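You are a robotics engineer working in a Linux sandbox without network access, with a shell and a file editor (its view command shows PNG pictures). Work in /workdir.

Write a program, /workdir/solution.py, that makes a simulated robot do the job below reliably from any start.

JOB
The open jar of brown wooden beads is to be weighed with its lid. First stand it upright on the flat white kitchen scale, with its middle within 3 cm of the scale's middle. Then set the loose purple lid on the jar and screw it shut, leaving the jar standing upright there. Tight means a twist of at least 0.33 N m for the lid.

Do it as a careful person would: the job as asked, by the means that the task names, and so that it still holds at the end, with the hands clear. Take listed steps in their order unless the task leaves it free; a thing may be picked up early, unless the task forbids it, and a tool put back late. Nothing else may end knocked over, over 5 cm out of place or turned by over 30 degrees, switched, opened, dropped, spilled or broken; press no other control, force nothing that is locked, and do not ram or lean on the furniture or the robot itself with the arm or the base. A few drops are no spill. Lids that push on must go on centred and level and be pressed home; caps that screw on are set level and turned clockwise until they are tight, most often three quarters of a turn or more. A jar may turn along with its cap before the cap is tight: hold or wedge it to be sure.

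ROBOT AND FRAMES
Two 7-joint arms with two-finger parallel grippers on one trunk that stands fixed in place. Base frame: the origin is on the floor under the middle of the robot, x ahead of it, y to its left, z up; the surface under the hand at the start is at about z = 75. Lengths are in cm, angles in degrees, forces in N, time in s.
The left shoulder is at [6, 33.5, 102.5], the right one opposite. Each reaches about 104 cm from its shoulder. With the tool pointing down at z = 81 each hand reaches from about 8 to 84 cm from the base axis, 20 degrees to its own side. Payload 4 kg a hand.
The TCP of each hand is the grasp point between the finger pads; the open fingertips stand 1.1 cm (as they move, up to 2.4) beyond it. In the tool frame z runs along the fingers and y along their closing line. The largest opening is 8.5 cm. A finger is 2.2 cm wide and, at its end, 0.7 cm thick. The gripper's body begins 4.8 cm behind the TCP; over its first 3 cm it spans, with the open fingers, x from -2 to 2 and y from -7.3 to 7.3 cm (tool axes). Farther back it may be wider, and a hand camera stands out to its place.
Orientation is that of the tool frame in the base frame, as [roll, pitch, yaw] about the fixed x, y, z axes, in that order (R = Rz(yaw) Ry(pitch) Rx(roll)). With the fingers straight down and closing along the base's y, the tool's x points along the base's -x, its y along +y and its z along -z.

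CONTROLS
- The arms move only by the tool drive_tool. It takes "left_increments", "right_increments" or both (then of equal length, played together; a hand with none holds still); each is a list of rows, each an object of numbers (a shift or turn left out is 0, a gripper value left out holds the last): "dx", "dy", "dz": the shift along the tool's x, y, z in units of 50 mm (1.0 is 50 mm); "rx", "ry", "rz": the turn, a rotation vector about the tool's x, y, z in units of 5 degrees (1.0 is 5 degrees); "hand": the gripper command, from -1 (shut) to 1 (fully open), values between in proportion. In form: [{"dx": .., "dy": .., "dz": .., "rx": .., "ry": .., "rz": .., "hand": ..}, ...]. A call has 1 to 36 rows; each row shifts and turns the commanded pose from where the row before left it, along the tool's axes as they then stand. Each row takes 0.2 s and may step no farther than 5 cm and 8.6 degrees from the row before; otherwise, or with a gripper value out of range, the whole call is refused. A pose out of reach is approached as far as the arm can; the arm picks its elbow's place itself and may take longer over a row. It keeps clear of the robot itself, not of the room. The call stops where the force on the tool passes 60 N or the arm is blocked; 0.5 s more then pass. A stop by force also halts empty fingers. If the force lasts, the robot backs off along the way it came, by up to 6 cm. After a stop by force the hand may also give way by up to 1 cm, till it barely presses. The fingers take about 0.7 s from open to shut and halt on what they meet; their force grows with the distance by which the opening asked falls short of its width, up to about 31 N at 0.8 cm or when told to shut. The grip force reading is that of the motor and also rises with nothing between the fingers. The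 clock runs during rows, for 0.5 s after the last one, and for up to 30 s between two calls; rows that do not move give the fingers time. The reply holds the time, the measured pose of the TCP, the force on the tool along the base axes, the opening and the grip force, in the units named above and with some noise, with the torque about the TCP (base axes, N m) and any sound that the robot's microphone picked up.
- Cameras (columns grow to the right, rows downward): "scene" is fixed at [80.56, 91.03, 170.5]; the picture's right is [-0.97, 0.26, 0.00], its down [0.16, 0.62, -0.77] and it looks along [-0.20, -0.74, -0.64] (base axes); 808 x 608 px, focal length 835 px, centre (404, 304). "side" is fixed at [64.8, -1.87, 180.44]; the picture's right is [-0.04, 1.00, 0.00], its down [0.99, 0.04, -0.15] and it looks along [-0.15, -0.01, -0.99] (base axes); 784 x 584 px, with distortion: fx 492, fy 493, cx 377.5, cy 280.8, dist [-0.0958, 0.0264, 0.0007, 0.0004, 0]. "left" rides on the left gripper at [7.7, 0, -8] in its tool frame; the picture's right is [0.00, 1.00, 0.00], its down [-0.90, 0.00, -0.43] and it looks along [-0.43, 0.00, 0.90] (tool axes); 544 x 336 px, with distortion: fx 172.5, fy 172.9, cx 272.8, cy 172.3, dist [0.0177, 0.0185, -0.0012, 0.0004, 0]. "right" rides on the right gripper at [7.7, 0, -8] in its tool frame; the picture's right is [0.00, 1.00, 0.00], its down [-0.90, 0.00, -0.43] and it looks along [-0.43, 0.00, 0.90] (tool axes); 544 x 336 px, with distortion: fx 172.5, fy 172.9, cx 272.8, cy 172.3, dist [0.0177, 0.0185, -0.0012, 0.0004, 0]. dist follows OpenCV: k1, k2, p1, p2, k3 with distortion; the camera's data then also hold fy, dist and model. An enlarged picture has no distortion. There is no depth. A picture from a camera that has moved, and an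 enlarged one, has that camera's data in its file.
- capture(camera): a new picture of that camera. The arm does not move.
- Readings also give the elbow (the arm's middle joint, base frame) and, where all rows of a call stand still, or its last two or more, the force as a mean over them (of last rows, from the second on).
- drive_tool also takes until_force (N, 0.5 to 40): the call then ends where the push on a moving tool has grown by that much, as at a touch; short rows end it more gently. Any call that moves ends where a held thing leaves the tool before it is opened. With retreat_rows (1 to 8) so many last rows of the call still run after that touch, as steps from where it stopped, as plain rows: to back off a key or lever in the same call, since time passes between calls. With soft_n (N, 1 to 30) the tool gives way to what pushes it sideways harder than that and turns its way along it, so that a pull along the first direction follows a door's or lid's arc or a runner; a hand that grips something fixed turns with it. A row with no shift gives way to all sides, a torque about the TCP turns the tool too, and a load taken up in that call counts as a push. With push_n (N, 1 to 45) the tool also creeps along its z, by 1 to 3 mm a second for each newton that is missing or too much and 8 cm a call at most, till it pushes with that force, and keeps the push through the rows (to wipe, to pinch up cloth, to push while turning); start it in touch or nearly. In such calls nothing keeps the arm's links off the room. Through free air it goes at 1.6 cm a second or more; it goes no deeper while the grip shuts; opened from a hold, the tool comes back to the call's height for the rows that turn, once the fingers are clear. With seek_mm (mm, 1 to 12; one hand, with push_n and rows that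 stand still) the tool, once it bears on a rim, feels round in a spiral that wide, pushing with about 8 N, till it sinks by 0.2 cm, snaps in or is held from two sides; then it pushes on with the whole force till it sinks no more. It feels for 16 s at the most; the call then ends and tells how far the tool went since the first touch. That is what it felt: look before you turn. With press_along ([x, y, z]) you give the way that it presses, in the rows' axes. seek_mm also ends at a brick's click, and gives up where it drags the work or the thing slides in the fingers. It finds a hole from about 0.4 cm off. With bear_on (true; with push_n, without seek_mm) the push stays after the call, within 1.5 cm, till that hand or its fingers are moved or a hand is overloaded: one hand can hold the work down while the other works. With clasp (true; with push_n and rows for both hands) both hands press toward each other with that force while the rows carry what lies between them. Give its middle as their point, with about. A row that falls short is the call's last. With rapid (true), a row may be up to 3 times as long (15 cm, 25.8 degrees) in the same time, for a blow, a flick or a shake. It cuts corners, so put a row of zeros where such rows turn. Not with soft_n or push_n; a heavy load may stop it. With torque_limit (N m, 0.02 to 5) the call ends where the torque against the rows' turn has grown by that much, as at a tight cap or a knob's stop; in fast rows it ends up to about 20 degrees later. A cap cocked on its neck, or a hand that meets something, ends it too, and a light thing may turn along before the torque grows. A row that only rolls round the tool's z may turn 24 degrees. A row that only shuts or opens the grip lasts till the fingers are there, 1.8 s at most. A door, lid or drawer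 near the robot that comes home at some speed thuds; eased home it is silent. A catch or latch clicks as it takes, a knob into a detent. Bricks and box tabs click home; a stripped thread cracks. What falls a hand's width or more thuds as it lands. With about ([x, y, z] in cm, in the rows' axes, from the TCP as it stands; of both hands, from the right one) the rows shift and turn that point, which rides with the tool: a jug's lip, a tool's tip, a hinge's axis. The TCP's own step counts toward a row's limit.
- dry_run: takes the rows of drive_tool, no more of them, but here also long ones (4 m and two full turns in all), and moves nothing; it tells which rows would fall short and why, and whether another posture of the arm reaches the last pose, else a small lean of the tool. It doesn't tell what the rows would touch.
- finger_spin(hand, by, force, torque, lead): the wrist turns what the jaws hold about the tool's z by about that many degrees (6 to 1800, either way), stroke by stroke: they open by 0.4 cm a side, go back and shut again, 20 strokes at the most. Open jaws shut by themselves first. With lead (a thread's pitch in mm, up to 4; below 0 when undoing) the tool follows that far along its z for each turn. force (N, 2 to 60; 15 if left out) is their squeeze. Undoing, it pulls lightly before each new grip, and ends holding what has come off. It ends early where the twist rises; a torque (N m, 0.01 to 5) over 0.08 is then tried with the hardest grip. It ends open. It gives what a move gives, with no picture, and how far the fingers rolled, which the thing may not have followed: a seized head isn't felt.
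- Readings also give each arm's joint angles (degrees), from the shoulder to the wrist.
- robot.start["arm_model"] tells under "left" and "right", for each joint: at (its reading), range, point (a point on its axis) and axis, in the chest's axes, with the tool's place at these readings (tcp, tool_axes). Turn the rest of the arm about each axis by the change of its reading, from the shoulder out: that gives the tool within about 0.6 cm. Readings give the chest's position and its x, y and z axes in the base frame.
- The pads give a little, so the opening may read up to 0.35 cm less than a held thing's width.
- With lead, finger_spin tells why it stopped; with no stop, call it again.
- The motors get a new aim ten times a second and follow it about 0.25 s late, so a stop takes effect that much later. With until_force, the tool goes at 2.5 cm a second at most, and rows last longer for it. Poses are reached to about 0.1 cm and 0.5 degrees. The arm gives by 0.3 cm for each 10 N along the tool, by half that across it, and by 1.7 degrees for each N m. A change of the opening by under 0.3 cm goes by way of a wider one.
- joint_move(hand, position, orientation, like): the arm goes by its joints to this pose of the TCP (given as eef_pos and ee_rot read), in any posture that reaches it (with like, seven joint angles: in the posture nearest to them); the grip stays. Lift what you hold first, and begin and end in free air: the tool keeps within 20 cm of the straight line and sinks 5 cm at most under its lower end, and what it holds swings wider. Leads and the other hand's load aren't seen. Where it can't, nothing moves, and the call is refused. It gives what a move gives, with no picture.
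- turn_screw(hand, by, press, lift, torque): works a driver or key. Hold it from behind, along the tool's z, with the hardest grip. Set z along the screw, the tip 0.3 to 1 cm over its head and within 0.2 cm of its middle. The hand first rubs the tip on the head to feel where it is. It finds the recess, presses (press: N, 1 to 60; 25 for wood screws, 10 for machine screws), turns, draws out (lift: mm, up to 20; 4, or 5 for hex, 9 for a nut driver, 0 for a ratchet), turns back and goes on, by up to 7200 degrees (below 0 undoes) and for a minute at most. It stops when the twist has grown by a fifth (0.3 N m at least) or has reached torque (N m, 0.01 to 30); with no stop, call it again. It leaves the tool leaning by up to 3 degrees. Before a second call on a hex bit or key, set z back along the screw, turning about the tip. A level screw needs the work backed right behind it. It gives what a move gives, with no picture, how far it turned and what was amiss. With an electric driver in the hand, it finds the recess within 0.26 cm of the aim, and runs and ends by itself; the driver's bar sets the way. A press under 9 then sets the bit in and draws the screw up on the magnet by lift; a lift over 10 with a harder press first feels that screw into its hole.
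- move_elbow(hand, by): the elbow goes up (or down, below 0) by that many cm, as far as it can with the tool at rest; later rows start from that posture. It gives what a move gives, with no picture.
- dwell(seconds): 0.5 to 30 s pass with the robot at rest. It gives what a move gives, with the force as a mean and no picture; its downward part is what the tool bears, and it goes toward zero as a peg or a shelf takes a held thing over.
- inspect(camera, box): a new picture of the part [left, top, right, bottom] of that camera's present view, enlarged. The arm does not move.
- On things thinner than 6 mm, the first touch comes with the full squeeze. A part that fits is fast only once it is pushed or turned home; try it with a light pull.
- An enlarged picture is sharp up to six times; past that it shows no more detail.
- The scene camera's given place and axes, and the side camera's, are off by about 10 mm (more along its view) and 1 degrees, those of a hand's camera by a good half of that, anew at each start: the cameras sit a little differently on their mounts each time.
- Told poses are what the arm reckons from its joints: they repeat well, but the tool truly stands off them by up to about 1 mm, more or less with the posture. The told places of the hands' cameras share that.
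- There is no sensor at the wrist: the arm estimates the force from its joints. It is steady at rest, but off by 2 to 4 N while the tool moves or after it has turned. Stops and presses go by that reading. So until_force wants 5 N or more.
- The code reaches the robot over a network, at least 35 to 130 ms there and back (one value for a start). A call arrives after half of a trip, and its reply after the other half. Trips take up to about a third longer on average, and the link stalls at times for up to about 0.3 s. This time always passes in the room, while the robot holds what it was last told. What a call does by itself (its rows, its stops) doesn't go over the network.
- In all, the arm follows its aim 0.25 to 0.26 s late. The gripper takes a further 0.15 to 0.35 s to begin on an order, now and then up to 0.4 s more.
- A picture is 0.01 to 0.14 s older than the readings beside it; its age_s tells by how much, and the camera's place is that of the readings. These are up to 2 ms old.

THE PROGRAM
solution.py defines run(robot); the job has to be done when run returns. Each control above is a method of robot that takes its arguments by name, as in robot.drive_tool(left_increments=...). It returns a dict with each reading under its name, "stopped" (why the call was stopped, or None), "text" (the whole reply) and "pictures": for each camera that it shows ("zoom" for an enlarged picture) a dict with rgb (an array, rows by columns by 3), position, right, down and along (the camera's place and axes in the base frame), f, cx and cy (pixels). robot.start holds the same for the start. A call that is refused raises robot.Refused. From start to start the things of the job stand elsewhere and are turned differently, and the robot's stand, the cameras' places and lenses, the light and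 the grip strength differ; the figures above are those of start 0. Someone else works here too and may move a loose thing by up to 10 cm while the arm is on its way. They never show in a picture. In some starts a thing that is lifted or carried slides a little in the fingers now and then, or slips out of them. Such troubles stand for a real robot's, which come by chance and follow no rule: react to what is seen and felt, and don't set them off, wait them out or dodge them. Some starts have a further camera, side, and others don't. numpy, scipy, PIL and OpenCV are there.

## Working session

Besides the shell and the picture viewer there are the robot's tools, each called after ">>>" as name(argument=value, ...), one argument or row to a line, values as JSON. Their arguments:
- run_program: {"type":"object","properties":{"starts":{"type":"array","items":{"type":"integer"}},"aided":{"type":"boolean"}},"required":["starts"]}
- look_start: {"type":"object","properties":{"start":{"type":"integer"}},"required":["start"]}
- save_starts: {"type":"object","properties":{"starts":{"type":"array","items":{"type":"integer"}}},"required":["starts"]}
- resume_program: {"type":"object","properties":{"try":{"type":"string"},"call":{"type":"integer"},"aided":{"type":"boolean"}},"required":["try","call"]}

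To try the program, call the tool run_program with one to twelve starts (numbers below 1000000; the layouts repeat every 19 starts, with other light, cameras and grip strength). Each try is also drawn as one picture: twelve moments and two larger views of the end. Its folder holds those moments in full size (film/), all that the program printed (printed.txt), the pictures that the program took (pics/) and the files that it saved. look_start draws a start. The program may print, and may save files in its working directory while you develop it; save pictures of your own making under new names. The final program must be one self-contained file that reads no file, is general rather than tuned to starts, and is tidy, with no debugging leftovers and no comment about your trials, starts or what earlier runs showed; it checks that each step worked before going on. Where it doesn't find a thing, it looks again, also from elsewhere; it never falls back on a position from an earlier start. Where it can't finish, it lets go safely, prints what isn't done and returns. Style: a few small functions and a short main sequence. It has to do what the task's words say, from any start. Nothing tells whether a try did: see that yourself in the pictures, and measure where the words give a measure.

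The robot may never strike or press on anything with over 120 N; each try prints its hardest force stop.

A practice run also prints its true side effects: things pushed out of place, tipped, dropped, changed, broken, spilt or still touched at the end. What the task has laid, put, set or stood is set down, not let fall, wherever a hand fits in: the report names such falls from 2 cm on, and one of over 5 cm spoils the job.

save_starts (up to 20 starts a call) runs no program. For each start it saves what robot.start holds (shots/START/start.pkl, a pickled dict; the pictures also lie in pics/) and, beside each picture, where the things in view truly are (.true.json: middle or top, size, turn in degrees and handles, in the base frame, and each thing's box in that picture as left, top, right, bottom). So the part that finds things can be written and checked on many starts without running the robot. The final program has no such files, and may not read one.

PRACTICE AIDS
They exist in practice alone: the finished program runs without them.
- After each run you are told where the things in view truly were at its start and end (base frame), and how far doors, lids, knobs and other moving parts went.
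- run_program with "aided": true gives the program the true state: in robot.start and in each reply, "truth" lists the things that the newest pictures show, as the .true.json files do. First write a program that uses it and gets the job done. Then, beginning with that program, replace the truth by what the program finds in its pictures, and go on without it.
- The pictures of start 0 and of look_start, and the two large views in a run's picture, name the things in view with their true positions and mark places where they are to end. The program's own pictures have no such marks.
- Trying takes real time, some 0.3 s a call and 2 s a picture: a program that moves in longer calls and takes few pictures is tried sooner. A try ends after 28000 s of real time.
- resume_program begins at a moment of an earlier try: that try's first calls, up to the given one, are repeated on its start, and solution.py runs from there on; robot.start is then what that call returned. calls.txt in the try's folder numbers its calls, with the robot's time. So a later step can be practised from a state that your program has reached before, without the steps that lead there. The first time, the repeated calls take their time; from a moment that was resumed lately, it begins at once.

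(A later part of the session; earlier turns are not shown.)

>>> run_program(
  starts=[14,39,40,41,42,43,44,45,46,47,48,49],
  aided=true,
)

```text
start 14: the program ran to its end; ended at 240 s after 192 calls; force stops 0; side effects: none; picture: runs/015_start14/film.png
truly, at the start (base frame, cm): bead jar middle [52.1, -7.6, 79.6], turned -102.0 degrees; kitchen scale middle [78.0, 11.0, 75.9], turned -86.0 degrees; index card middle [68.0, -10.0, 75.1], turned -85.0 degrees; winder crank middle [55.3, 29.5, 80.2], turned to 0.0 degrees (shut 0.0, open 360.0); left bead box latch middle [66.5, -34.2, 75.6], turned to 70.0 degrees (shut 0.0, open 70.0); lid middle [53.0, 5.0, 75.7], turned -90.0 degrees; right bead box latch middle [62.3, -43.3, 75.6], turned to 70.0 degrees (shut 0.0, open 70.0); winder spool middle [65.4, 29.5, 80.7], turned to 0.0 degrees (shut 0.0, open 360.0); bead box lid middle [70.7, -41.7, 76.1], turned to 184.0 degrees (shut 0.0, open 184.0); kitchen scale tare button middle [69.8, 4.9, 76.9], slid to -0.0 (shut 0.0, open 0.2); rubber stamp middle [83.0, -13.0, 78.9], turned -82.0 degrees
truly, at the end (base frame, cm): bead jar middle [78.0, 11.1, 81.4], turned -107.0 degrees; kitchen scale middle [78.0, 11.0, 75.9], turned -86.0 degrees; index card middle [68.0, -10.0, 75.1], turned -85.0 degrees; kitchen scale tare button middle [69.8, 4.9, 76.9], slid to -0.0 (shut 0.0, open 0.2); lid middle [78.0, 11.1, 85.7], turned 0.0 degrees; rubber stamp middle [83.0, -13.0, 78.9], turned -82.0 degrees; winder crank middle [55.3, 29.5, 80.2], turned to 0.0 degrees (shut 0.0, open 360.0); winder spool middle [65.4, 29.5, 80.7], turned to 0.0 degrees (shut 0.0, open 360.0); glue pot switch middle [94.4, -5.0, 77.0], turned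 to 12.0 degrees (shut 12.0, open -12.0); left bead box latch middle [66.5, -34.2, 75.6], turned to 70.0 degrees (shut 0.0, open 70.0); glue pot middle [101.0, -5.0, 77.8], turned -90.0 degrees; bead box lid middle [70.7, -41.7, 76.1], turned to 184.0 degrees (shut 0.0, open 184.0); right bead box latch middle [62.3, -43.3, 75.6], turned to 70.0 degrees (shut 0.0, open 70.0); ink pad middle [105.0, -26.0, 75.8], turned -90.0 degrees
truly, parts that move: winder crank turns from 0 (shut) to 360 (open) degrees: 0 at the start, 0 to 0 on the way, 0 at the end; left bead box latch turns from 0 (shut) to 70 (open) degrees: 70 at the start, 70 to 70 on the way, 70 at the end; right bead box latch turns from 0 (shut) to 70 (open) degrees: 70 at the start, 70 to 70 on the way, 70 at the end; winder spool turns from 0 (shut) to 360 (open) degrees: 0 at the start, 0 to 0 on the way, 0 at the end; bead box lid turns from 0 (shut) to 184 (open) degrees: 184 at the start, 184 to 184 on the way, 184 at the end; kitchen scale tare button slides from 0 (shut) to 2 (open) mm: -0 at the start, -0 to -0 on the way, -0 at the end; glue pot switch turns from 12 (shut) to -12 (open) degrees: 12 at the start, 12 to 12 on the way, 12 at the end; desk lamp switch slides from 0 (shut) to 2 (open) mm: -0 at the start, -0 to -0 on the way, -0 at the end
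The jar stands 0.2 cm from the middle of the scale.
The lid stopped after 274 degrees, at 0.87 N m.
Done: the shut jar stands 0.1 cm from the middle of the scale.

start 39: the program ran to its end; ended at 241 s after 194 calls; force stops 0; side effects: none; picture: runs/015_start39/film.png
truly, at the start (base frame, cm): bead jar middle [60.5, -21.2, 79.6], turned -60.0 degrees; kitchen scale middle [83.0, 16.0, 75.9], turned -86.0 degrees; lid middle [58.0, 10.0, 75.7], turned -90.0 degrees; winder crank middle [60.3, 34.5, 80.2], turned to 0.0 degrees (shut 0.0, open 360.0); kitchen scale tare button middle [74.8, 9.9, 76.9], slid to -0.0 (shut 0.0, open 0.2); winder spool middle [70.4, 34.5, 80.7], turned to 0.0 degrees (shut 0.0, open 360.0)
truly, at the end (base frame, cm): bead jar middle [83.1, 16.2, 81.4], turned -60.0 degrees; kitchen scale middle [83.0, 16.0, 75.9], turned -86.0 degrees; index card middle [73.0, -5.0, 75.1], turned -85.0 degrees; kitchen scale tare button middle [74.8, 9.9, 76.9], slid to -0.0 (shut 0.0, open 0.2); lid middle [83.1, 16.2, 85.7], turned 0.0 degrees; rubber stamp middle [88.0, -8.0, 78.9], turned -82.0 degrees; winder spool middle [70.4, 34.5, 80.7], turned to 0.0 degrees (shut 0.0, open 360.0); winder crank middle [60.3, 34.5, 80.2], turned to 0.0 degrees (shut 0.0, open 360.0); glue pot switch middle [99.4, 0.0, 77.0], turned to 12.0 degrees (shut 12.0, open -12.0); left bead box latch middle [71.4, -29.2, 75.6], turned to 70.0 degrees (shut 0.0, open 70.0); glue pot middle [106.0, 0.0, 77.8], turned -90.0 degrees; bead box lid middle [75.7, -36.7, 76.1], turned to 184.0 degrees (shut 0.0, open 184.0); right bead box latch middle [67.2, -38.4, 75.6], turned to 70.0 degrees (shut 0.0, open 70.0); ink pad middle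 [110.0, -21.0, 75.8], turned -90.0 degrees; elastic cord hank middle [95.2, -37.1, 75.5], turned -90.0 degrees
truly, parts that move: winder crank turns from 0 (shut) to 360 (open) degrees: 0 at the start, 0 to 0 on the way, 0 at the end; kitchen scale tare button slides from 0 (shut) to 2 (open) mm: -0 at the start, -0 to -0 on the way, -0 at the end; winder spool turns from 0 (shut) to 360 (open) degrees: 0 at the start, 0 to 0 on the way, 0 at the end; left bead box latch turns from 0 (shut) to 70 (open) degrees: 70 at the start, 70 to 70 on the way, 70 at the end; right bead box latch turns from 0 (shut) to 70 (open) degrees: 70 at the start, 70 to 70 on the way, 70 at the end; bead box lid turns from 0 (shut) to 184 (open) degrees: 184 at the start, 184 to 184 on the way, 184 at the end; glue pot switch turns from 12 (shut) to -12 (open) degrees: 12 at the start, 12 to 12 on the way, 12 at the end; desk lamp switch slides from 0 (shut) to 2 (open) mm: -0 at the start, -0 to -0 on the way, -0 at the end
The jar stands 0.1 cm from the middle of the scale.
The lid stopped after 273 degrees, at 0.64 N m.
Done: the shut jar stands 0.1 cm from the middle of the scale.

start 40: the program ran to its end; ended at 261 s after 216 calls; force stops 0; side effects: none; picture: runs/015_start40/film.png
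truly, at the start (base frame, cm): bead jar middle [55.6, -28.4, 79.6], turned 152.0 degrees; kitchen scale middle [70.6, 9.4, 75.9], turned 167.0 degrees; lid middle [53.0, 5.0, 75.7], turned -90.0 degrees; right bead box latch middle [62.3, -43.3, 75.6], turned to 70.0 degrees (shut 0.0, open 70.0); left bead box latch middle [66.5, -34.2, 75.6], turned to 70.0 degrees (shut 0.0, open 70.0); winder crank middle [55.3, 29.5, 80.2], turned to 0.0 degrees (shut 0.0, open 360.0); bead box lid middle [70.7, -41.7, 76.1], turned to 184.0 degrees (shut 0.0, open 184.0); kitchen scale tare button middle [67.1, 19.0, 76.9], slid to -0.0 (shut 0.0, open 0.2); winder spool middle [65.4, 29.5, 80.7], turned to 0.0 degrees (shut 0.0, open 360.0); index card middle [68.0, -10.0, 75.1], turned -85.0 degrees
truly, at the end (base frame, cm): bead jar middle [70.6, 9.6, 81.4], turned 141.0 degrees; kitchen scale middle [70.6, 9.4, 75.9], turned 167.0 degrees; index card middle [68.0, -10.0, 75.1], turned -85.0 degrees; lid middle [70.6, 9.6, 85.7], turned -9.0 degrees; rubber stamp middle [83.0, -13.0, 78.9], turned -82.0 degrees; winder crank middle [55.3, 29.5, 80.2], turned to 0.0 degrees (shut 0.0, open 360.0); winder spool middle [65.4, 29.5, 80.7], turned to 0.0 degrees (shut 0.0, open 360.0); kitchen scale tare button middle [67.1, 19.0, 76.9], slid to -0.0 (shut 0.0, open 0.2); left bead box latch middle [66.5, -34.2, 75.6], turned to 70.0 degrees (shut 0.0, open 70.0); glue pot switch middle [94.4, -5.0, 77.0], turned to 12.0 degrees (shut 12.0, open -12.0); bead box lid middle [70.7, -41.7, 76.1], turned to 184.0 degrees (shut 0.0, open 184.0); right bead box latch middle [62.3, -43.3, 75.6], turned to 70.0 degrees (shut 0.0, open 70.0); glue pot middle [101.0, -5.0, 77.8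], turned -90.0 degrees
truly, parts that move: right bead box latch turns from 0 (shut) to 70 (open) degrees: 70 at the start, 70 to 70 on the way, 70 at the end; left bead box latch turns from 0 (shut) to 70 (open) degrees: 70 at the start, 70 to 70 on the way, 70 at the end; winder crank turns from 0 (shut) to 360 (open) degrees: 0 at the start, 0 to 0 on the way, 0 at the end; bead box lid turns from 0 (shut) to 184 (open) degrees: 184 at the start, 184 to 184 on the way, 184 at the end; kitchen scale tare button slides from 0 (shut) to 2 (open) mm: -0 at the start, -0 to -0 on the way, -0 at the end; winder spool turns from 0 (shut) to 360 (open) degrees: 0 at the start, 0 to 0 on the way, 0 at the end; glue pot switch turns from 12 (shut) to -12 (open) degrees: 12 at the start, 12 to 12 on the way, 12 at the end; desk lamp switch slides from 0 (shut) to 2 (open) mm: -0 at the start, -0 to -0 on the way, -0 at the end
Setback: the jar slid down onto the table.
The jar stands 0.2 cm from the middle of the scale.
The lid stopped after 279 degrees, at 0.64 N m.
Done: the shut jar stands 0.1 cm from the middle of the scale.

start 41: the program ran to its end; ended at 252 s after 194 calls; force stops 0; side effects: none; picture: runs/015_start41/film.png
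truly, at the start (base frame, cm): bead jar middle [52.8, -38.4, 79.6], turned 43.0 degrees; kitchen scale middle [73.0, 6.0, 75.9], turned -86.0 degrees; lid middle [48.0, 0.0, 75.7], turned -90.0 degrees; right bead box latch middle [57.3, -48.3, 75.6], turned to 70.0 degrees (shut 0.0, open 70.0); left bead box latch middle [61.5, -39.2, 75.6], turned to 70.0 degrees (shut 0.0, open 70.0); winder crank middle [50.3, 24.5, 80.2], turned to 0.0 degrees (shut 0.0, open 360.0); bead box lid middle [65.7, -46.7, 76.1], turned to 184.0 degrees (shut 0.0, open 184.0); kitchen scale tare button middle [64.8, -0.1, 76.9], slid to -0.0 (shut 0.0, open 0.2); winder spool middle [60.4, 24.5, 80.7], turned to 0.0 degrees (shut 0.0, open 360.0); index card middle [63.0, -15.0, 75.1], turned -85.0 degrees
truly, at the end (base frame, cm): bead jar middle [73.1, 6.1, 81.4], turned 43.0 degrees; kitchen scale middle [73.0, 6.0, 75.9], turned -86.0 degrees; index card middle [63.0, -15.0, 75.1], turned -85.0 degrees; kitchen scale tare button middle [64.8, -0.1, 76.9], slid to -0.0 (shut 0.0, open 0.2); lid middle [73.1, 6.1, 85.7], turned 2.0 degrees; rubber stamp middle [78.0, -18.0, 78.9], turned -82.0 degrees; winder crank middle [50.3, 24.5, 80.2], turned to 0.0 degrees (shut 0.0, open 360.0); winder spool middle [60.4, 24.5, 80.7], turned to 0.0 degrees (shut 0.0, open 360.0); glue pot switch middle [89.4, -10.0, 77.0], turned to 12.0 degrees (shut 12.0, open -12.0); left bead box latch middle [61.5, -39.2, 75.6], turned to 70.0 degrees (shut 0.0, open 70.0); glue pot middle [96.0, -10.0, 77.8], turned -90.0 degrees; bead box lid middle [65.7, -46.7, 76.1], turned to 184.0 degrees (shut 0.0, open 184.0); right bead box latch middle [57.3, -48.3, 75.6], turned to 70.0 degrees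 (shut 0.0, open 70.0); ink pad middle [100.0, -31.0, 75.8], turned -90.0 degrees; elastic cord hank middle [85.3, -47.1, 75.5], turned -90.0 degrees
truly, parts that move: right bead box latch turns from 0 (shut) to 70 (open) degrees: 70 at the start, 70 to 70 on the way, 70 at the end; left bead box latch turns from 0 (shut) to 70 (open) degrees: 70 at the start, 70 to 70 on the way, 70 at the end; winder crank turns from 0 (shut) to 360 (open) degrees: 0 at the start, 0 to 0 on the way, 0 at the end; bead box lid turns from 0 (shut) to 184 (open) degrees: 184 at the start, 184 to 184 on the way, 184 at the end; kitchen scale tare button slides from 0 (shut) to 2 (open) mm: -0 at the start, -0 to -0 on the way, -0 at the end; winder spool turns from 0 (shut) to 360 (open) degrees: 0 at the start, 0 to 0 on the way, 0 at the end; glue pot switch turns from 12 (shut) to -12 (open) degrees: 12 at the start, 12 to 12 on the way, 12 at the end; desk lamp switch slides from 0 (shut) to 2 (open) mm: -0 at the start, -0 to -0 on the way, -0 at the end
The jar stands 0.2 cm from the middle of the scale.
The lid stopped after 270 degrees, at 0.65 N m.
Done: the shut jar stands 0.1 cm from the middle of the scale.

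start 42: the program ran to its end; ended at 106 s after 125 calls; force stops 0; side effects: none; picture: runs/015_start42/film.png
truly, at the start (base frame, cm): bead jar middle [51.6, -23.0, 79.6], turned 111.0 degrees; kitchen scale middle [83.0, 16.0, 75.9], turned -86.0 degrees; lid middle [58.0, 10.0, 75.7], turned -90.0 degrees; right bead box latch middle [67.2, -38.4, 75.6], turned to 70.0 degrees (shut 0.0, open 70.0); left bead box latch middle [71.4, -29.2, 75.6], turned to 70.0 degrees (shut 0.0, open 70.0); winder crank middle [60.3, 34.5, 80.2], turned to 0.0 degrees (shut 0.0, open 360.0); bead box lid middle [75.7, -36.7, 76.1], turned to 184.0 degrees (shut 0.0, open 184.0); index card middle [73.0, -5.0, 75.1], turned -85.0 degrees; winder spool middle [70.4, 34.5, 80.7], turned to 0.0 degrees (shut 0.0, open 360.0); kitchen scale tare button middle [74.8, 9.9, 76.9], slid to -0.0 (shut 0.0, open 0.2)
truly, at the end (base frame, cm): bead jar middle [81.9, 13.0, 81.4], turned 110.0 degrees; kitchen scale middle [83.0, 16.0, 75.9], turned -86.0 degrees; index card middle [73.0, -5.0, 75.1], turned -85.0 degrees; kitchen scale tare button middle [74.8, 9.9, 76.9], slid to -0.0 (shut 0.0, open 0.2); rubber stamp middle [88.0, -8.0, 78.9], turned -82.0 degrees; winder crank middle [60.3, 34.5, 80.2], turned to 0.0 degrees (shut 0.0, open 360.0); winder spool middle [70.4, 34.5, 80.7], turned to 0.0 degrees (shut 0.0, open 360.0); lid middle [58.0, 10.0, 75.7], turned -90.0 degrees; glue pot switch middle [99.4, 0.0, 77.0], turned to 12.0 degrees (shut 12.0, open -12.0); left bead box latch middle [71.4, -29.2, 75.6], turned to 70.0 degrees (shut 0.0, open 70.0); glue pot middle [106.0, 0.0, 77.8], turned -90.0 degrees; bead box lid middle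 [75.7, -36.7, 76.1], turned to 184.0 degrees (shut 0.0, open 184.0); right bead box latch middle [67.2, -38.4, 75.6], turned to 70.0 degrees (shut 0.0, open 70.0); ink pad middle [110.0, -21.0, 75.8], turned -90.0 degrees; elastic cord hank middle [95.2, -37.1, 75.5], turned -90.0 degrees
truly, parts that move: right bead box latch turns from 0 (shut) to 70 (open) degrees: 70 at the start, 70 to 70 on the way, 70 at the end; left bead box latch turns from 0 (shut) to 70 (open) degrees: 70 at the start, 70 to 70 on the way, 70 at the end; winder crank turns from 0 (shut) to 360 (open) degrees: 0 at the start, 0 to 0 on the way, 0 at the end; bead box lid turns from 0 (shut) to 184 (open) degrees: 184 at the start, 184 to 184 on the way, 184 at the end; winder spool turns from 0 (shut) to 360 (open) degrees: 0 at the start, 0 to 0 on the way, 0 at the end; kitchen scale tare button slides from 0 (shut) to 2 (open) mm: -0 at the start, -0 to -0 on the way, -0 at the end; glue pot switch turns from 12 (shut) to -12 (open) degrees: 12 at the start, 12 to 12 on the way, 12 at the end; desk lamp switch slides from 0 (shut) to 2 (open) mm: -0 at the start, -0 to -0 on the way, -0 at the end
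Setback: the jar does not stand in the middle of the scale.
Setback: the place is out of the right hand's reach.
Setback: the place is out of the right hand's reach.
Setback: the place is out of the right hand's reach.
Setback: the place is out of the right hand's reach.
Setback: the place is out of the right hand's reach.
Setback: the place is out of the right hand's reach.
Setback: the place is out of the right hand's reach.
Setback: the place is out of the right hand's reach.
Setback: the place is out of the right hand's reach.
Setback: the place is out of the right hand's reach.
Setback: the place is out of the right hand's reach.
Not done: standing the jar on the scale, screwing the lid shut, the final check.

start 43: the program ran to its end; ended at 270 s after 212 calls; force stops 0; side effects: none; picture: runs/015_start43/film.png
truly, at the start (base frame, cm): bead jar middle [63.4, -4.5, 79.6], turned -153.0 degrees; kitchen scale middle [83.0, 16.0, 75.9], turned -86.0 degrees; winder crank middle [60.3, 34.5, 80.2], turned to 0.0 degrees (shut 0.0, open 360.0); lid middle [58.0, 10.0, 75.7], turned -90.0 degrees; winder spool middle [70.4, 34.5, 80.7], turned to 0.0 degrees (shut 0.0, open 360.0); kitchen scale tare button middle [74.8, 9.9, 76.9], slid to -0.0 (shut 0.0, open 0.2)
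truly, at the end (base frame, cm): bead jar middle [82.7, 16.6, 81.4], turned -160.0 degrees; kitchen scale middle [83.0, 16.0, 75.9], turned -86.0 degrees; index card middle [73.0, -5.0, 75.1], turned -85.0 degrees; kitchen scale tare button middle [74.8, 9.9, 76.9], slid to -0.0 (shut 0.0, open 0.2); lid middle [82.7, 16.6, 85.7], turned -5.0 degrees; rubber stamp middle [88.0, -8.0, 78.9], turned -82.0 degrees; winder crank middle [60.3, 34.5, 80.2], turned to 0.0 degrees (shut 0.0, open 360.0); winder spool middle [70.4, 34.5, 80.7], turned to 0.0 degrees (shut 0.0, open 360.0); glue pot switch middle [99.4, 0.0, 77.0], turned to 12.0 degrees (shut 12.0, open -12.0); left bead box latch middle [71.4, -29.2, 75.6], turned to 70.0 degrees (shut 0.0, open 70.0); glue pot middle [106.0, 0.0, 77.8], turned -90.0 degrees; bead box lid middle [75.7, -36.7, 76.1], turned to 184.0 degrees (shut 0.0, open 184.0); right bead box latch middle [67.2, -38.4, 75.6], turned to 70.0 degrees (shut 0.0, open 70.0); ink pad middle [110.0, -21.0, 75.8], turned -90.0 degrees
truly, parts that move: winder crank turns from 0 (shut) to 360 (open) degrees: 0 at the start, 0 to 0 on the way, 0 at the end; winder spool turns from 0 (shut) to 360 (open) degrees: 0 at the start, 0 to 0 on the way, 0 at the end; kitchen scale tare button slides from 0 (shut) to 2 (open) mm: -0 at the start, -0 to -0 on the way, -0 at the end; left bead box latch turns from 0 (shut) to 70 (open) degrees: 70 at the start, 70 to 70 on the way, 70 at the end; bead box lid turns from 0 (shut) to 184 (open) degrees: 184 at the start, 184 to 184 on the way, 184 at the end; right bead box latch turns from 0 (shut) to 70 (open) degrees: 70 at the start, 70 to 70 on the way, 70 at the end; glue pot switch turns from 12 (shut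) to -12 (open) degrees: 12 at the start, 12 to 12 on the way, 12 at the end; desk lamp switch slides from 0 (shut) to 2 (open) mm: -0 at the start, -0 to -0 on the way, -0 at the end
Setback: the jar slid down onto the table.
The jar stands 0.2 cm from the middle of the scale.
The lid stopped after 276 degrees, at 0.82 N m.
Done: the shut jar stands 0.5 cm from the middle of the scale.

start 44: the program ran to its end; ended at 248 s after 208 calls; force stops 0; side effects: none; picture: runs/015_start44/film.png
truly, at the start (base frame, cm): bead jar middle [35.9, -5.5, 79.6], turned 6.0 degrees; kitchen scale middle [63.0, 9.8, 75.9], turned -4.0 degrees; winder crank middle [50.3, 29.5, 80.2], turned to 0.0 degrees (shut 0.0, open 360.0); lid middle [48.0, 5.0, 75.7], turned -90.0 degrees; winder spool middle [60.4, 29.5, 80.7], turned to 0.0 degrees (shut 0.0, open 360.0); right bead box latch middle [57.2, -43.4, 75.6], turned to 70.0 degrees (shut 0.0, open 70.0); index card middle [63.0, -10.0, 75.1], turned -85.0 degrees; bead box lid middle [65.7, -41.7, 76.1], turned to 184.0 degrees (shut 0.0, open 184.0); rubber stamp middle [78.0, -13.0, 78.9], turned -82.0 degrees; kitchen scale tare button middle [68.0, 0.9, 76.9], slid to -0.0 (shut 0.0, open 0.2)
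truly, at the end (base frame, cm): bead jar middle [63.1, 9.8, 81.4], turned -39.0 degrees; kitchen scale middle [63.0, 9.8, 75.9], turned -4.0 degrees; index card middle [63.0, -10.0, 75.1], turned -85.0 degrees; lid middle [63.1, 9.8, 85.7], turned 6.0 degrees; kitchen scale tare button middle [68.0, 0.9, 76.9], slid to -0.0 (shut 0.0, open 0.2); winder crank middle [50.3, 29.5, 80.2], turned to 0.0 degrees (shut 0.0, open 360.0); rubber stamp middle [78.0, -13.0, 78.9], turned -82.0 degrees; winder spool middle [60.4, 29.5, 80.7], turned to 0.0 degrees (shut 0.0, open 360.0); glue pot switch middle [89.4, -5.0, 77.0], turned to 12.0 degrees (shut 12.0, open -12.0); bead box lid middle [65.7, -41.7, 76.1], turned to 184.0 degrees (shut 0.0, open 184.0); glue pot middle [96.0, -5.0, 77.8], turned -90.0 degrees
truly, parts that move: winder crank turns from 0 (shut) to 360 (open) degrees: 0 at the start, 0 to 0 on the way, 0 at the end; winder spool turns from 0 (shut) to 360 (open) degrees: 0 at the start, 0 to 0 on the way, 0 at the end; right bead box latch turns from 0 (shut) to 70 (open) degrees: 70 at the start, 70 to 70 on the way, 70 at the end; bead box lid turns from 0 (shut) to 184 (open) degrees: 184 at the start, 184 to 184 on the way, 184 at the end; kitchen scale tare button slides from 0 (shut) to 2 (open) mm: -0 at the start, -0 to -0 on the way, -0 at the end; glue pot switch turns from 12 (shut) to -12 (open) degrees: 12 at the start, 12 to 12 on the way, 12 at the end; desk lamp switch slides from 0 (shut) to 2 (open) mm: -0 at the start, -0 to -0 on the way, -0 at the end
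Setback: the jar slid down onto the table.
The jar stands 0.2 cm from the middle of the scale.
The lid stopped after 268 degrees, at 0.59 N m.
Done: the shut jar stands 0.2 cm from the middle of the scale.

start 45: the program ran to its end; ended at 298 s after 235 calls; force stops 0; side effects: none; picture: runs/015_start45/film.png
truly, at the start (base frame, cm): bead jar middle [50.6, -4.4, 79.6], turned -167.0 degrees; kitchen scale middle [78.0, 11.0, 75.9], turned -86.0 degrees; left bead box latch middle [66.4, -34.2, 75.6], turned to 70.0 degrees (shut 0.0, open 70.0); right bead box latch middle [62.2, -43.4, 75.6], turned to 70.0 degrees (shut 0.0, open 70.0); winder crank middle [55.3, 29.5, 80.2], turned to 0.0 degrees (shut 0.0, open 360.0); index card middle [68.0, -10.0, 75.1], turned -85.0 degrees; bead box lid middle [70.7, -41.7, 76.1], turned to 184.0 degrees (shut 0.0, open 184.0); lid middle [53.0, 5.0, 75.7], turned -90.0 degrees; winder spool middle [65.4, 29.5, 80.7], turned to 0.0 degrees (shut 0.0, open 360.0)
truly, at the end (base frame, cm): bead jar middle [78.7, 11.1, 81.4], turned -161.0 degrees; kitchen scale middle [78.0, 11.0, 75.9], turned -86.0 degrees; index card middle [68.0, -10.0, 75.1], turned -85.0 degrees; kitchen scale tare button middle [69.8, 4.9, 76.9], slid to -0.0 (shut 0.0, open 0.2); lid middle [78.7, 11.1, 85.7], turned -1.0 degrees; rubber stamp middle [83.0, -13.0, 78.9], turned -82.0 degrees; winder crank middle [55.3, 29.5, 80.2], turned to 0.0 degrees (shut 0.0, open 360.0); winder spool middle [65.4, 29.5, 80.7], turned to 0.0 degrees (shut 0.0, open 360.0); glue pot switch middle [94.4, -5.0, 77.0], turned to 12.0 degrees (shut 12.0, open -12.0); left bead box latch middle [66.4, -34.2, 75.6],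 turned to 70.0 degrees (shut 0.0, open 70.0); glue pot middle [101.0, -5.0, 77.8], turned -90.0 degrees; bead box lid middle [70.7, -41.7, 76.1], turned to 184.0 degrees (shut 0.0, open 184.0); ink pad middle [105.0, -26.0, 75.8], turned -90.0 degrees; right bead box latch middle [62.2, -43.4, 75.6], turned to 70.0 degrees (shut 0.0, open 70.0); elastic cord hank middle [90.2, -42.1, 75.5], turned -90.0 degrees
truly, parts that move: left bead box latch turns from 0 (shut) to 70 (open) degrees: 70 at the start, 70 to 70 on the way, 70 at the end; right bead box latch turns from 0 (shut) to 70 (open) degrees: 70 at the start, 70 to 70 on the way, 70 at the end; winder crank turns from 0 (shut) to 360 (open) degrees: 0 at the start, 0 to 0 on the way, 0 at the end; bead box lid turns from 0 (shut) to 184 (open) degrees: 184 at the start, 184 to 184 on the way, 184 at the end; winder spool turns from 0 (shut) to 360 (open) degrees: 0 at the start, 0 to 0 on the way, 0 at the end; kitchen scale tare button slides from 0 (shut) to 2 (open) mm: -0 at the start, -0 to -0 on the way, -0 at the end; glue pot switch turns from 12 (shut) to -12 (open) degrees: 12 at the start, 12 to 12 on the way, 12 at the end; desk lamp switch slides from 0 (shut) to 2 (open) mm: -0 at the start, -0 to -0 on the way, -0 at the end
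Setback: the jar slid down onto the table.
Setback: the jar slid down onto the table.
The jar stands 0.2 cm from the middle of the scale.
The lid stopped after 276 degrees, at 1.00 N m.
Done: the shut jar stands 0.4 cm from the middle of the scale.

start 46: the program ran to its end; ended at 259 s after 200 calls; force stops 0; side effects: none; picture: runs/015_start46/film.png
truly, at the start (base frame, cm): bead jar middle [50.4, -33.7, 79.6], turned 4.0 degrees; kitchen scale middle [78.0, 11.0, 75.9], turned -86.0 degrees; right bead box latch middle [62.2, -43.4, 75.6], turned to 70.0 degrees (shut 0.0, open 70.0); left bead box latch middle [66.4, -34.2, 75.6], turned to 70.0 degrees (shut 0.0, open 70.0); lid middle [53.0, 5.0, 75.7], turned -90.0 degrees; bead box lid middle [70.7, -41.7, 76.1], turned to 184.0 degrees (shut 0.0, open 184.0); kitchen scale tare button middle [69.8, 4.9, 76.9], slid to -0.0 (shut 0.0, open 0.2); index card middle [68.0, -10.0, 75.1], turned -85.0 degrees; winder crank middle [55.3, 29.5, 80.2], turned to 0.0 degrees (shut 0.0, open 360.0); winder spool middle [65.4, 29.5, 80.7], turned to 0.0 degrees (shut 0.0, open 360.0); rubber stamp middle [83.0, -13.0, 78.9], turned -82.0 degrees; bead box middle [83.2, -47.4, 76.0], turned -115.0 degrees
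truly, at the end (base frame, cm): bead jar middle [78.2, 11.3, 81.4], turned -10.0 degrees; kitchen scale middle [78.0, 11.0, 75.9], turned -86.0 degrees; index card middle [68.0, -10.0, 75.1], turned -85.0 degrees; kitchen scale tare button middle [69.8, 4.9, 76.9], slid to -0.0 (shut 0.0, open 0.2); lid middle [78.2, 11.3, 85.7], turned -5.0 degrees; rubber stamp middle [83.0, -13.0, 78.9], turned -82.0 degrees; winder spool middle [65.4, 29.5, 80.7], turned to 0.0 degrees (shut 0.0, open 360.0); winder crank middle [55.3, 29.5, 80.2], turned to 0.0 degrees (shut 0.0, open 360.0); glue pot switch middle [94.4, -5.0, 77.0], turned to 12.0 degrees (shut 12.0, open -12.0); left bead box latch middle [66.4, -34.2, 75.6], turned to 70.0 degrees (shut 0.0, open 70.0); glue pot middle [101.0, -5.0, 77.8], turned -90.0 degrees; bead box lid middle [70.7, -41.7, 76.1], turned to 184.0 degrees (shut 0.0, open 184.0); ink pad middle [105.0, -26.0, 75.8], turned -90.0 degrees; right bead box latch middle [62.2, -43.4, 75.6], turned to 70.0 degrees (shut 0.0, open 70.0); elastic cord hank middle [90.2, -42.1, 75.5], turned -90.0 degrees
truly, parts that move: right bead box latch turns from 0 (shut) to 70 (open) degrees: 70 at the start, 70 to 70 on the way, 70 at the end; left bead box latch turns from 0 (shut) to 70 (open) degrees: 70 at the start, 70 to 70 on the way, 70 at the end; bead box lid turns from 0 (shut) to 184 (open) degrees: 184 at the start, 184 to 184 on the way, 184 at the end; kitchen scale tare button slides from 0 (shut) to 2 (open) mm: -0 at the start, -0 to -0 on the way, -0 at the end; winder crank turns from 0 (shut) to 360 (open) degrees: 0 at the start, 0 to 0 on the way, 0 at the end; winder spool turns from 0 (shut) to 360 (open) degrees: 0 at the start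, 0 to 0 on the way, 0 at the end; glue pot switch turns from 12 (shut) to -12 (open) degrees: 12 at the start, 12 to 12 on the way, 12 at the end; desk lamp switch slides from 0 (shut) to 2 (open) mm: -0 at the start, -0 to -0 on the way, -0 at the end
The jar stands 0.1 cm from the middle of the scale.
The lid stopped after 275 degrees, at 0.70 N m.
Done: the shut jar stands 0.2 cm from the middle of the scale.

start 47: the program ran to its end; ended at 243 s after 199 calls; force stops 0; side effects: none; picture: runs/015_start47/film.png
truly, at the start (base frame, cm): bead jar middle [42.6, -8.8, 79.6], turned -55.0 degrees; kitchen scale middle [78.0, 11.0, 75.9], turned -86.0 degrees; winder crank middle [55.3, 29.5, 80.2], turned to 0.0 degrees (shut 0.0, open 360.0); lid middle [53.0, 5.0, 75.7], turned -90.0 degrees; winder spool middle [65.4, 29.5, 80.7], turned to 0.0 degrees (shut 0.0, open 360.0)
truly, at the end (base frame, cm): bead jar middle [78.1, 11.4, 81.4], turned -81.0 degrees; kitchen scale middle [78.0, 11.0, 75.9], turned -86.0 degrees; index card middle [68.0, -10.0, 75.1], turned -85.0 degrees; kitchen scale tare button middle [69.8, 4.9, 76.9], slid to -0.0 (shut 0.0, open 0.2); lid middle [78.1, 11.4, 85.7], turned 0.0 degrees; rubber stamp middle [83.0, -13.0, 78.9], turned -82.0 degrees; winder crank middle [55.3, 29.5, 80.2], turned to 0.0 degrees (shut 0.0, open 360.0); winder spool middle [65.4, 29.5, 80.7], turned to 0.0 degrees (shut 0.0, open 360.0); glue pot switch middle [94.4, -5.0, 77.0], turned to 12.0 degrees (shut 12.0, open -12.0); left bead box latch middle [66.5, -34.2, 75.6], turned to 70.0 degrees (shut 0.0, open 70.0); glue pot middle [101.0, -5.0, 77.8], turned -90.0 degrees; bead box lid middle [70.7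, -41.7, 76.1], turned to 184.0 degrees (shut 0.0, open 184.0); ink pad middle [105.0, -26.0, 75.8], turned -90.0 degrees; right bead box latch middle [62.3, -43.3, 75.6], turned to 70.0 degrees (shut 0.0, open 70.0)
truly, parts that move: winder crank turns from 0 (shut) to 360 (open) degrees: 0 at the start, 0 to 0 on the way, 0 at the end; winder spool turns from 0 (shut) to 360 (open) degrees: 0 at the start, 0 to 0 on the way, 0 at the end; kitchen scale tare button slides from 0 (shut) to 2 (open) mm: -0 at the start, -0 to -0 on the way, -0 at the end; left bead box latch turns from 0 (shut) to 70 (open) degrees: 70 at the start, 70 to 70 on the way, 70 at the end; right bead box latch turns from 0 (shut) to 70 (open) degrees: 70 at the start, 70 to 70 on the way, 70 at the end; bead box lid turns from 0 (shut) to 184 (open) degrees: 184 at the start, 184 to 184 on the way, 184 at the end; glue pot switch turns from 12 (shut) to -12 (open) degrees: 12 at the start, 12 to 12 on the way, 12 at the end; desk lamp switch slides from 0 (shut) to 2 (open) mm: -0 at the start, -0 to -0 on the way, -0 at the end
The jar stands 0.3 cm from the middle of the scale.
The lid stopped after 274 degrees, at 0.65 N m.
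Done: the shut jar stands 0.2 cm from the middle of the scale.

start 48: the program ran to its end; ended at 241 s after 196 calls; force stops 0; side effects: none; picture: runs/015_start48/film.png
truly, at the start (base frame, cm): bead jar middle [60.5, -20.4, 79.6], turned 143.0 degrees; kitchen scale middle [78.0, 16.0, 75.9], turned -86.0 degrees; lid middle [53.0, 10.0, 75.7], turned -90.0 degrees; winder crank middle [55.3, 34.5, 80.2], turned to 0.0 degrees (shut 0.0, open 360.0); winder spool middle [65.4, 34.5, 80.7], turned to 0.0 degrees (shut 0.0, open 360.0); kitchen scale tare button middle [69.8, 9.9, 76.9], slid to -0.0 (shut 0.0, open 0.2); index card middle [68.0, -5.0, 75.1], turned -85.0 degrees; left bead box latch middle [66.4, -29.2, 75.6], turned to 70.0 degrees (shut 0.0, open 70.0); right bead box latch middle [62.2, -38.4, 75.6], turned to 70.0 degrees (shut 0.0, open 70.0)
truly, at the end (base frame, cm): bead jar middle [78.2, 16.0, 81.4], turned 140.0 degrees; kitchen scale middle [78.0, 16.0, 75.9], turned -86.0 degrees; index card middle [68.0, -5.0, 75.1], turned -85.0 degrees; kitchen scale tare button middle [69.8, 9.9, 76.9], slid to -0.0 (shut 0.0, open 0.2); lid middle [78.2, 16.0, 85.7], turned -4.0 degrees; rubber stamp middle [83.0, -8.0, 78.9], turned -82.0 degrees; winder spool middle [65.4, 34.5, 80.7], turned to 0.0 degrees (shut 0.0, open 360.0); winder crank middle [55.3, 34.5, 80.2], turned to 0.0 degrees (shut 0.0, open 360.0); glue pot switch middle [94.4, 0.0, 77.0], turned to 12.0 degrees (shut 12.0, open -12.0); left bead box latch middle [66.4, -29.2, 75.6], turned to 70.0 degrees (shut 0.0, open 70.0); glue pot middle [101.0, 0.0, 77.8], turned -90.0 degrees; bead box lid middle [70.7, -36.7, 76.1], turned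 to 184.0 degrees (shut 0.0, open 184.0); right bead box latch middle [62.2, -38.4, 75.6], turned to 70.0 degrees (shut 0.0, open 70.0); ink pad middle [105.0, -21.0, 75.8], turned -90.0 degrees; elastic cord hank middle [90.2, -37.1, 75.5], turned -90.0 degrees
truly, parts that move: winder crank turns from 0 (shut) to 360 (open) degrees: 0 at the start, 0 to 0 on the way, 0 at the end; winder spool turns from 0 (shut) to 360 (open) degrees: 0 at the start, 0 to 0 on the way, 0 at the end; kitchen scale tare button slides from 0 (shut) to 2 (open) mm: -0 at the start, -0 to -0 on the way, -0 at the end; left bead box latch turns from 0 (shut) to 70 (open) degrees: 70 at the start, 70 to 70 on the way, 70 at the end; right bead box latch turns from 0 (shut) to 70 (open) degrees: 70 at the start, 70 to 70 on the way, 70 at the end; bead box lid turns from 0 (shut) to 184 (open) degrees: 184 at the start, 184 to 184 on the way, 184 at the end; glue pot switch turns from 12 (shut) to -12 (open) degrees: 12 at the start, 12 to 12 on the way, 12 at the end; desk lamp switch slides from 0 (shut) to 2 (open) mm: -0 at the start, -0 to -0 on the way, -0 at the end
The jar stands 0.0 cm from the middle of the scale.
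The lid stopped after 277 degrees, at 0.58 N m.
Done: the shut jar stands 0.2 cm from the middle of the scale.

start 49: the program ran to its end; ended at 254 s after 202 calls; force stops 0; side effects: none; picture: runs/015_start49/film.png
truly, at the start (base frame, cm): bead jar middle [41.6, -28.1, 79.6], turned -90.0 degrees; kitchen scale middle [73.0, 16.0, 75.9], turned -86.0 degrees; lid middle [48.0, 10.0, 75.7], turned -90.0 degrees; kitchen scale tare button middle [64.8, 9.9, 76.9], slid to -0.0 (shut 0.0, open 0.2); right bead box latch middle [57.2, -38.4, 75.6], turned to 70.0 degrees (shut 0.0, open 70.0); index card middle [63.0, -5.0, 75.1], turned -85.0 degrees; left bead box latch middle [61.4, -29.2, 75.6], turned to 70.0 degrees (shut 0.0, open 70.0); bead box lid middle [65.7, -36.7, 76.1], turned to 184.0 degrees (shut 0.0, open 184.0); rubber stamp middle [78.0, -8.0, 78.9], turned -82.0 degrees; winder crank middle [50.3, 34.5, 80.2], turned to 0.0 degrees (shut 0.0, open 360.0); winder spool middle [60.4, 34.5, 80.7], turned to 0.0 degrees (shut 0.0, open 360.0)
truly, at the end (base frame, cm): bead jar middle [73.2, 16.1, 81.4], turned -101.0 degrees; kitchen scale middle [73.0, 16.0, 75.9], turned -86.0 degrees; index card middle [63.0, -5.0, 75.1], turned -85.0 degrees; kitchen scale tare button middle [64.8, 9.9, 76.9], slid to -0.0 (shut 0.0, open 0.2); lid middle [73.2, 16.1, 85.7], turned 0.0 degrees; rubber stamp middle [78.0, -8.0, 78.9], turned -82.0 degrees; winder crank middle [50.3, 34.5, 80.2], turned to 0.0 degrees (shut 0.0, open 360.0); winder spool middle [60.4, 34.5, 80.7], turned to 0.0 degrees (shut 0.0, open 360.0); glue pot switch middle [89.4, 0.0, 77.0], turned to 12.0 degrees (shut 12.0, open -12.0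); left bead box latch middle [61.4, -29.2, 75.6], turned to 70.0 degrees (shut 0.0, open 70.0); glue pot middle [96.0, 0.0, 77.8], turned -90.0 degrees; bead box lid middle [65.7, -36.7, 76.1], turned to 184.0 degrees (shut 0.0, open 184.0); right bead box latch middle [57.2, -38.4, 75.6], turned to 70.0 degrees (shut 0.0, open 70.0); ink pad middle [100.0, -21.0, 75.8], turned -90.0 degrees; elastic cord hank middle [85.2, -37.1, 75.5], turned -90.0 degrees
truly, parts that move: kitchen scale tare button slides from 0 (shut) to 2 (open) mm: -0 at the start, -0 to -0 on the way, -0 at the end; right bead box latch turns from 0 (shut) to 70 (open) degrees: 70 at the start, 70 to 70 on the way, 70 at the end; left bead box latch turns from 0 (shut) to 70 (open) degrees: 70 at the start, 70 to 70 on the way, 70 at the end; bead box lid turns from 0 (shut) to 184 (open) degrees: 184 at the start, 184 to 184 on the way, 184 at the end; winder crank turns from 0 (shut) to 360 (open) degrees: 0 at the start, 0 to 0 on the way, 0 at the end; winder spool turns from 0 (shut) to 360 (open) degrees: 0 at the start, 0 to 0 on the way, 0 at the end; glue pot switch turns from 12 (shut) to -12 (open) degrees: 12 at the start, 12 to 12 on the way, 12 at the end; desk lamp switch slides from 0 (shut) to 2 (open) mm: -0 at the start, -0 to -0 on the way, -0 at the end
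The jar stands 0.1 cm from the middle of the scale.
The lid stopped after 276 degrees, at 0.77 N m.
Done: the shut jar stands 0.3 cm from the middle of the scale.
```

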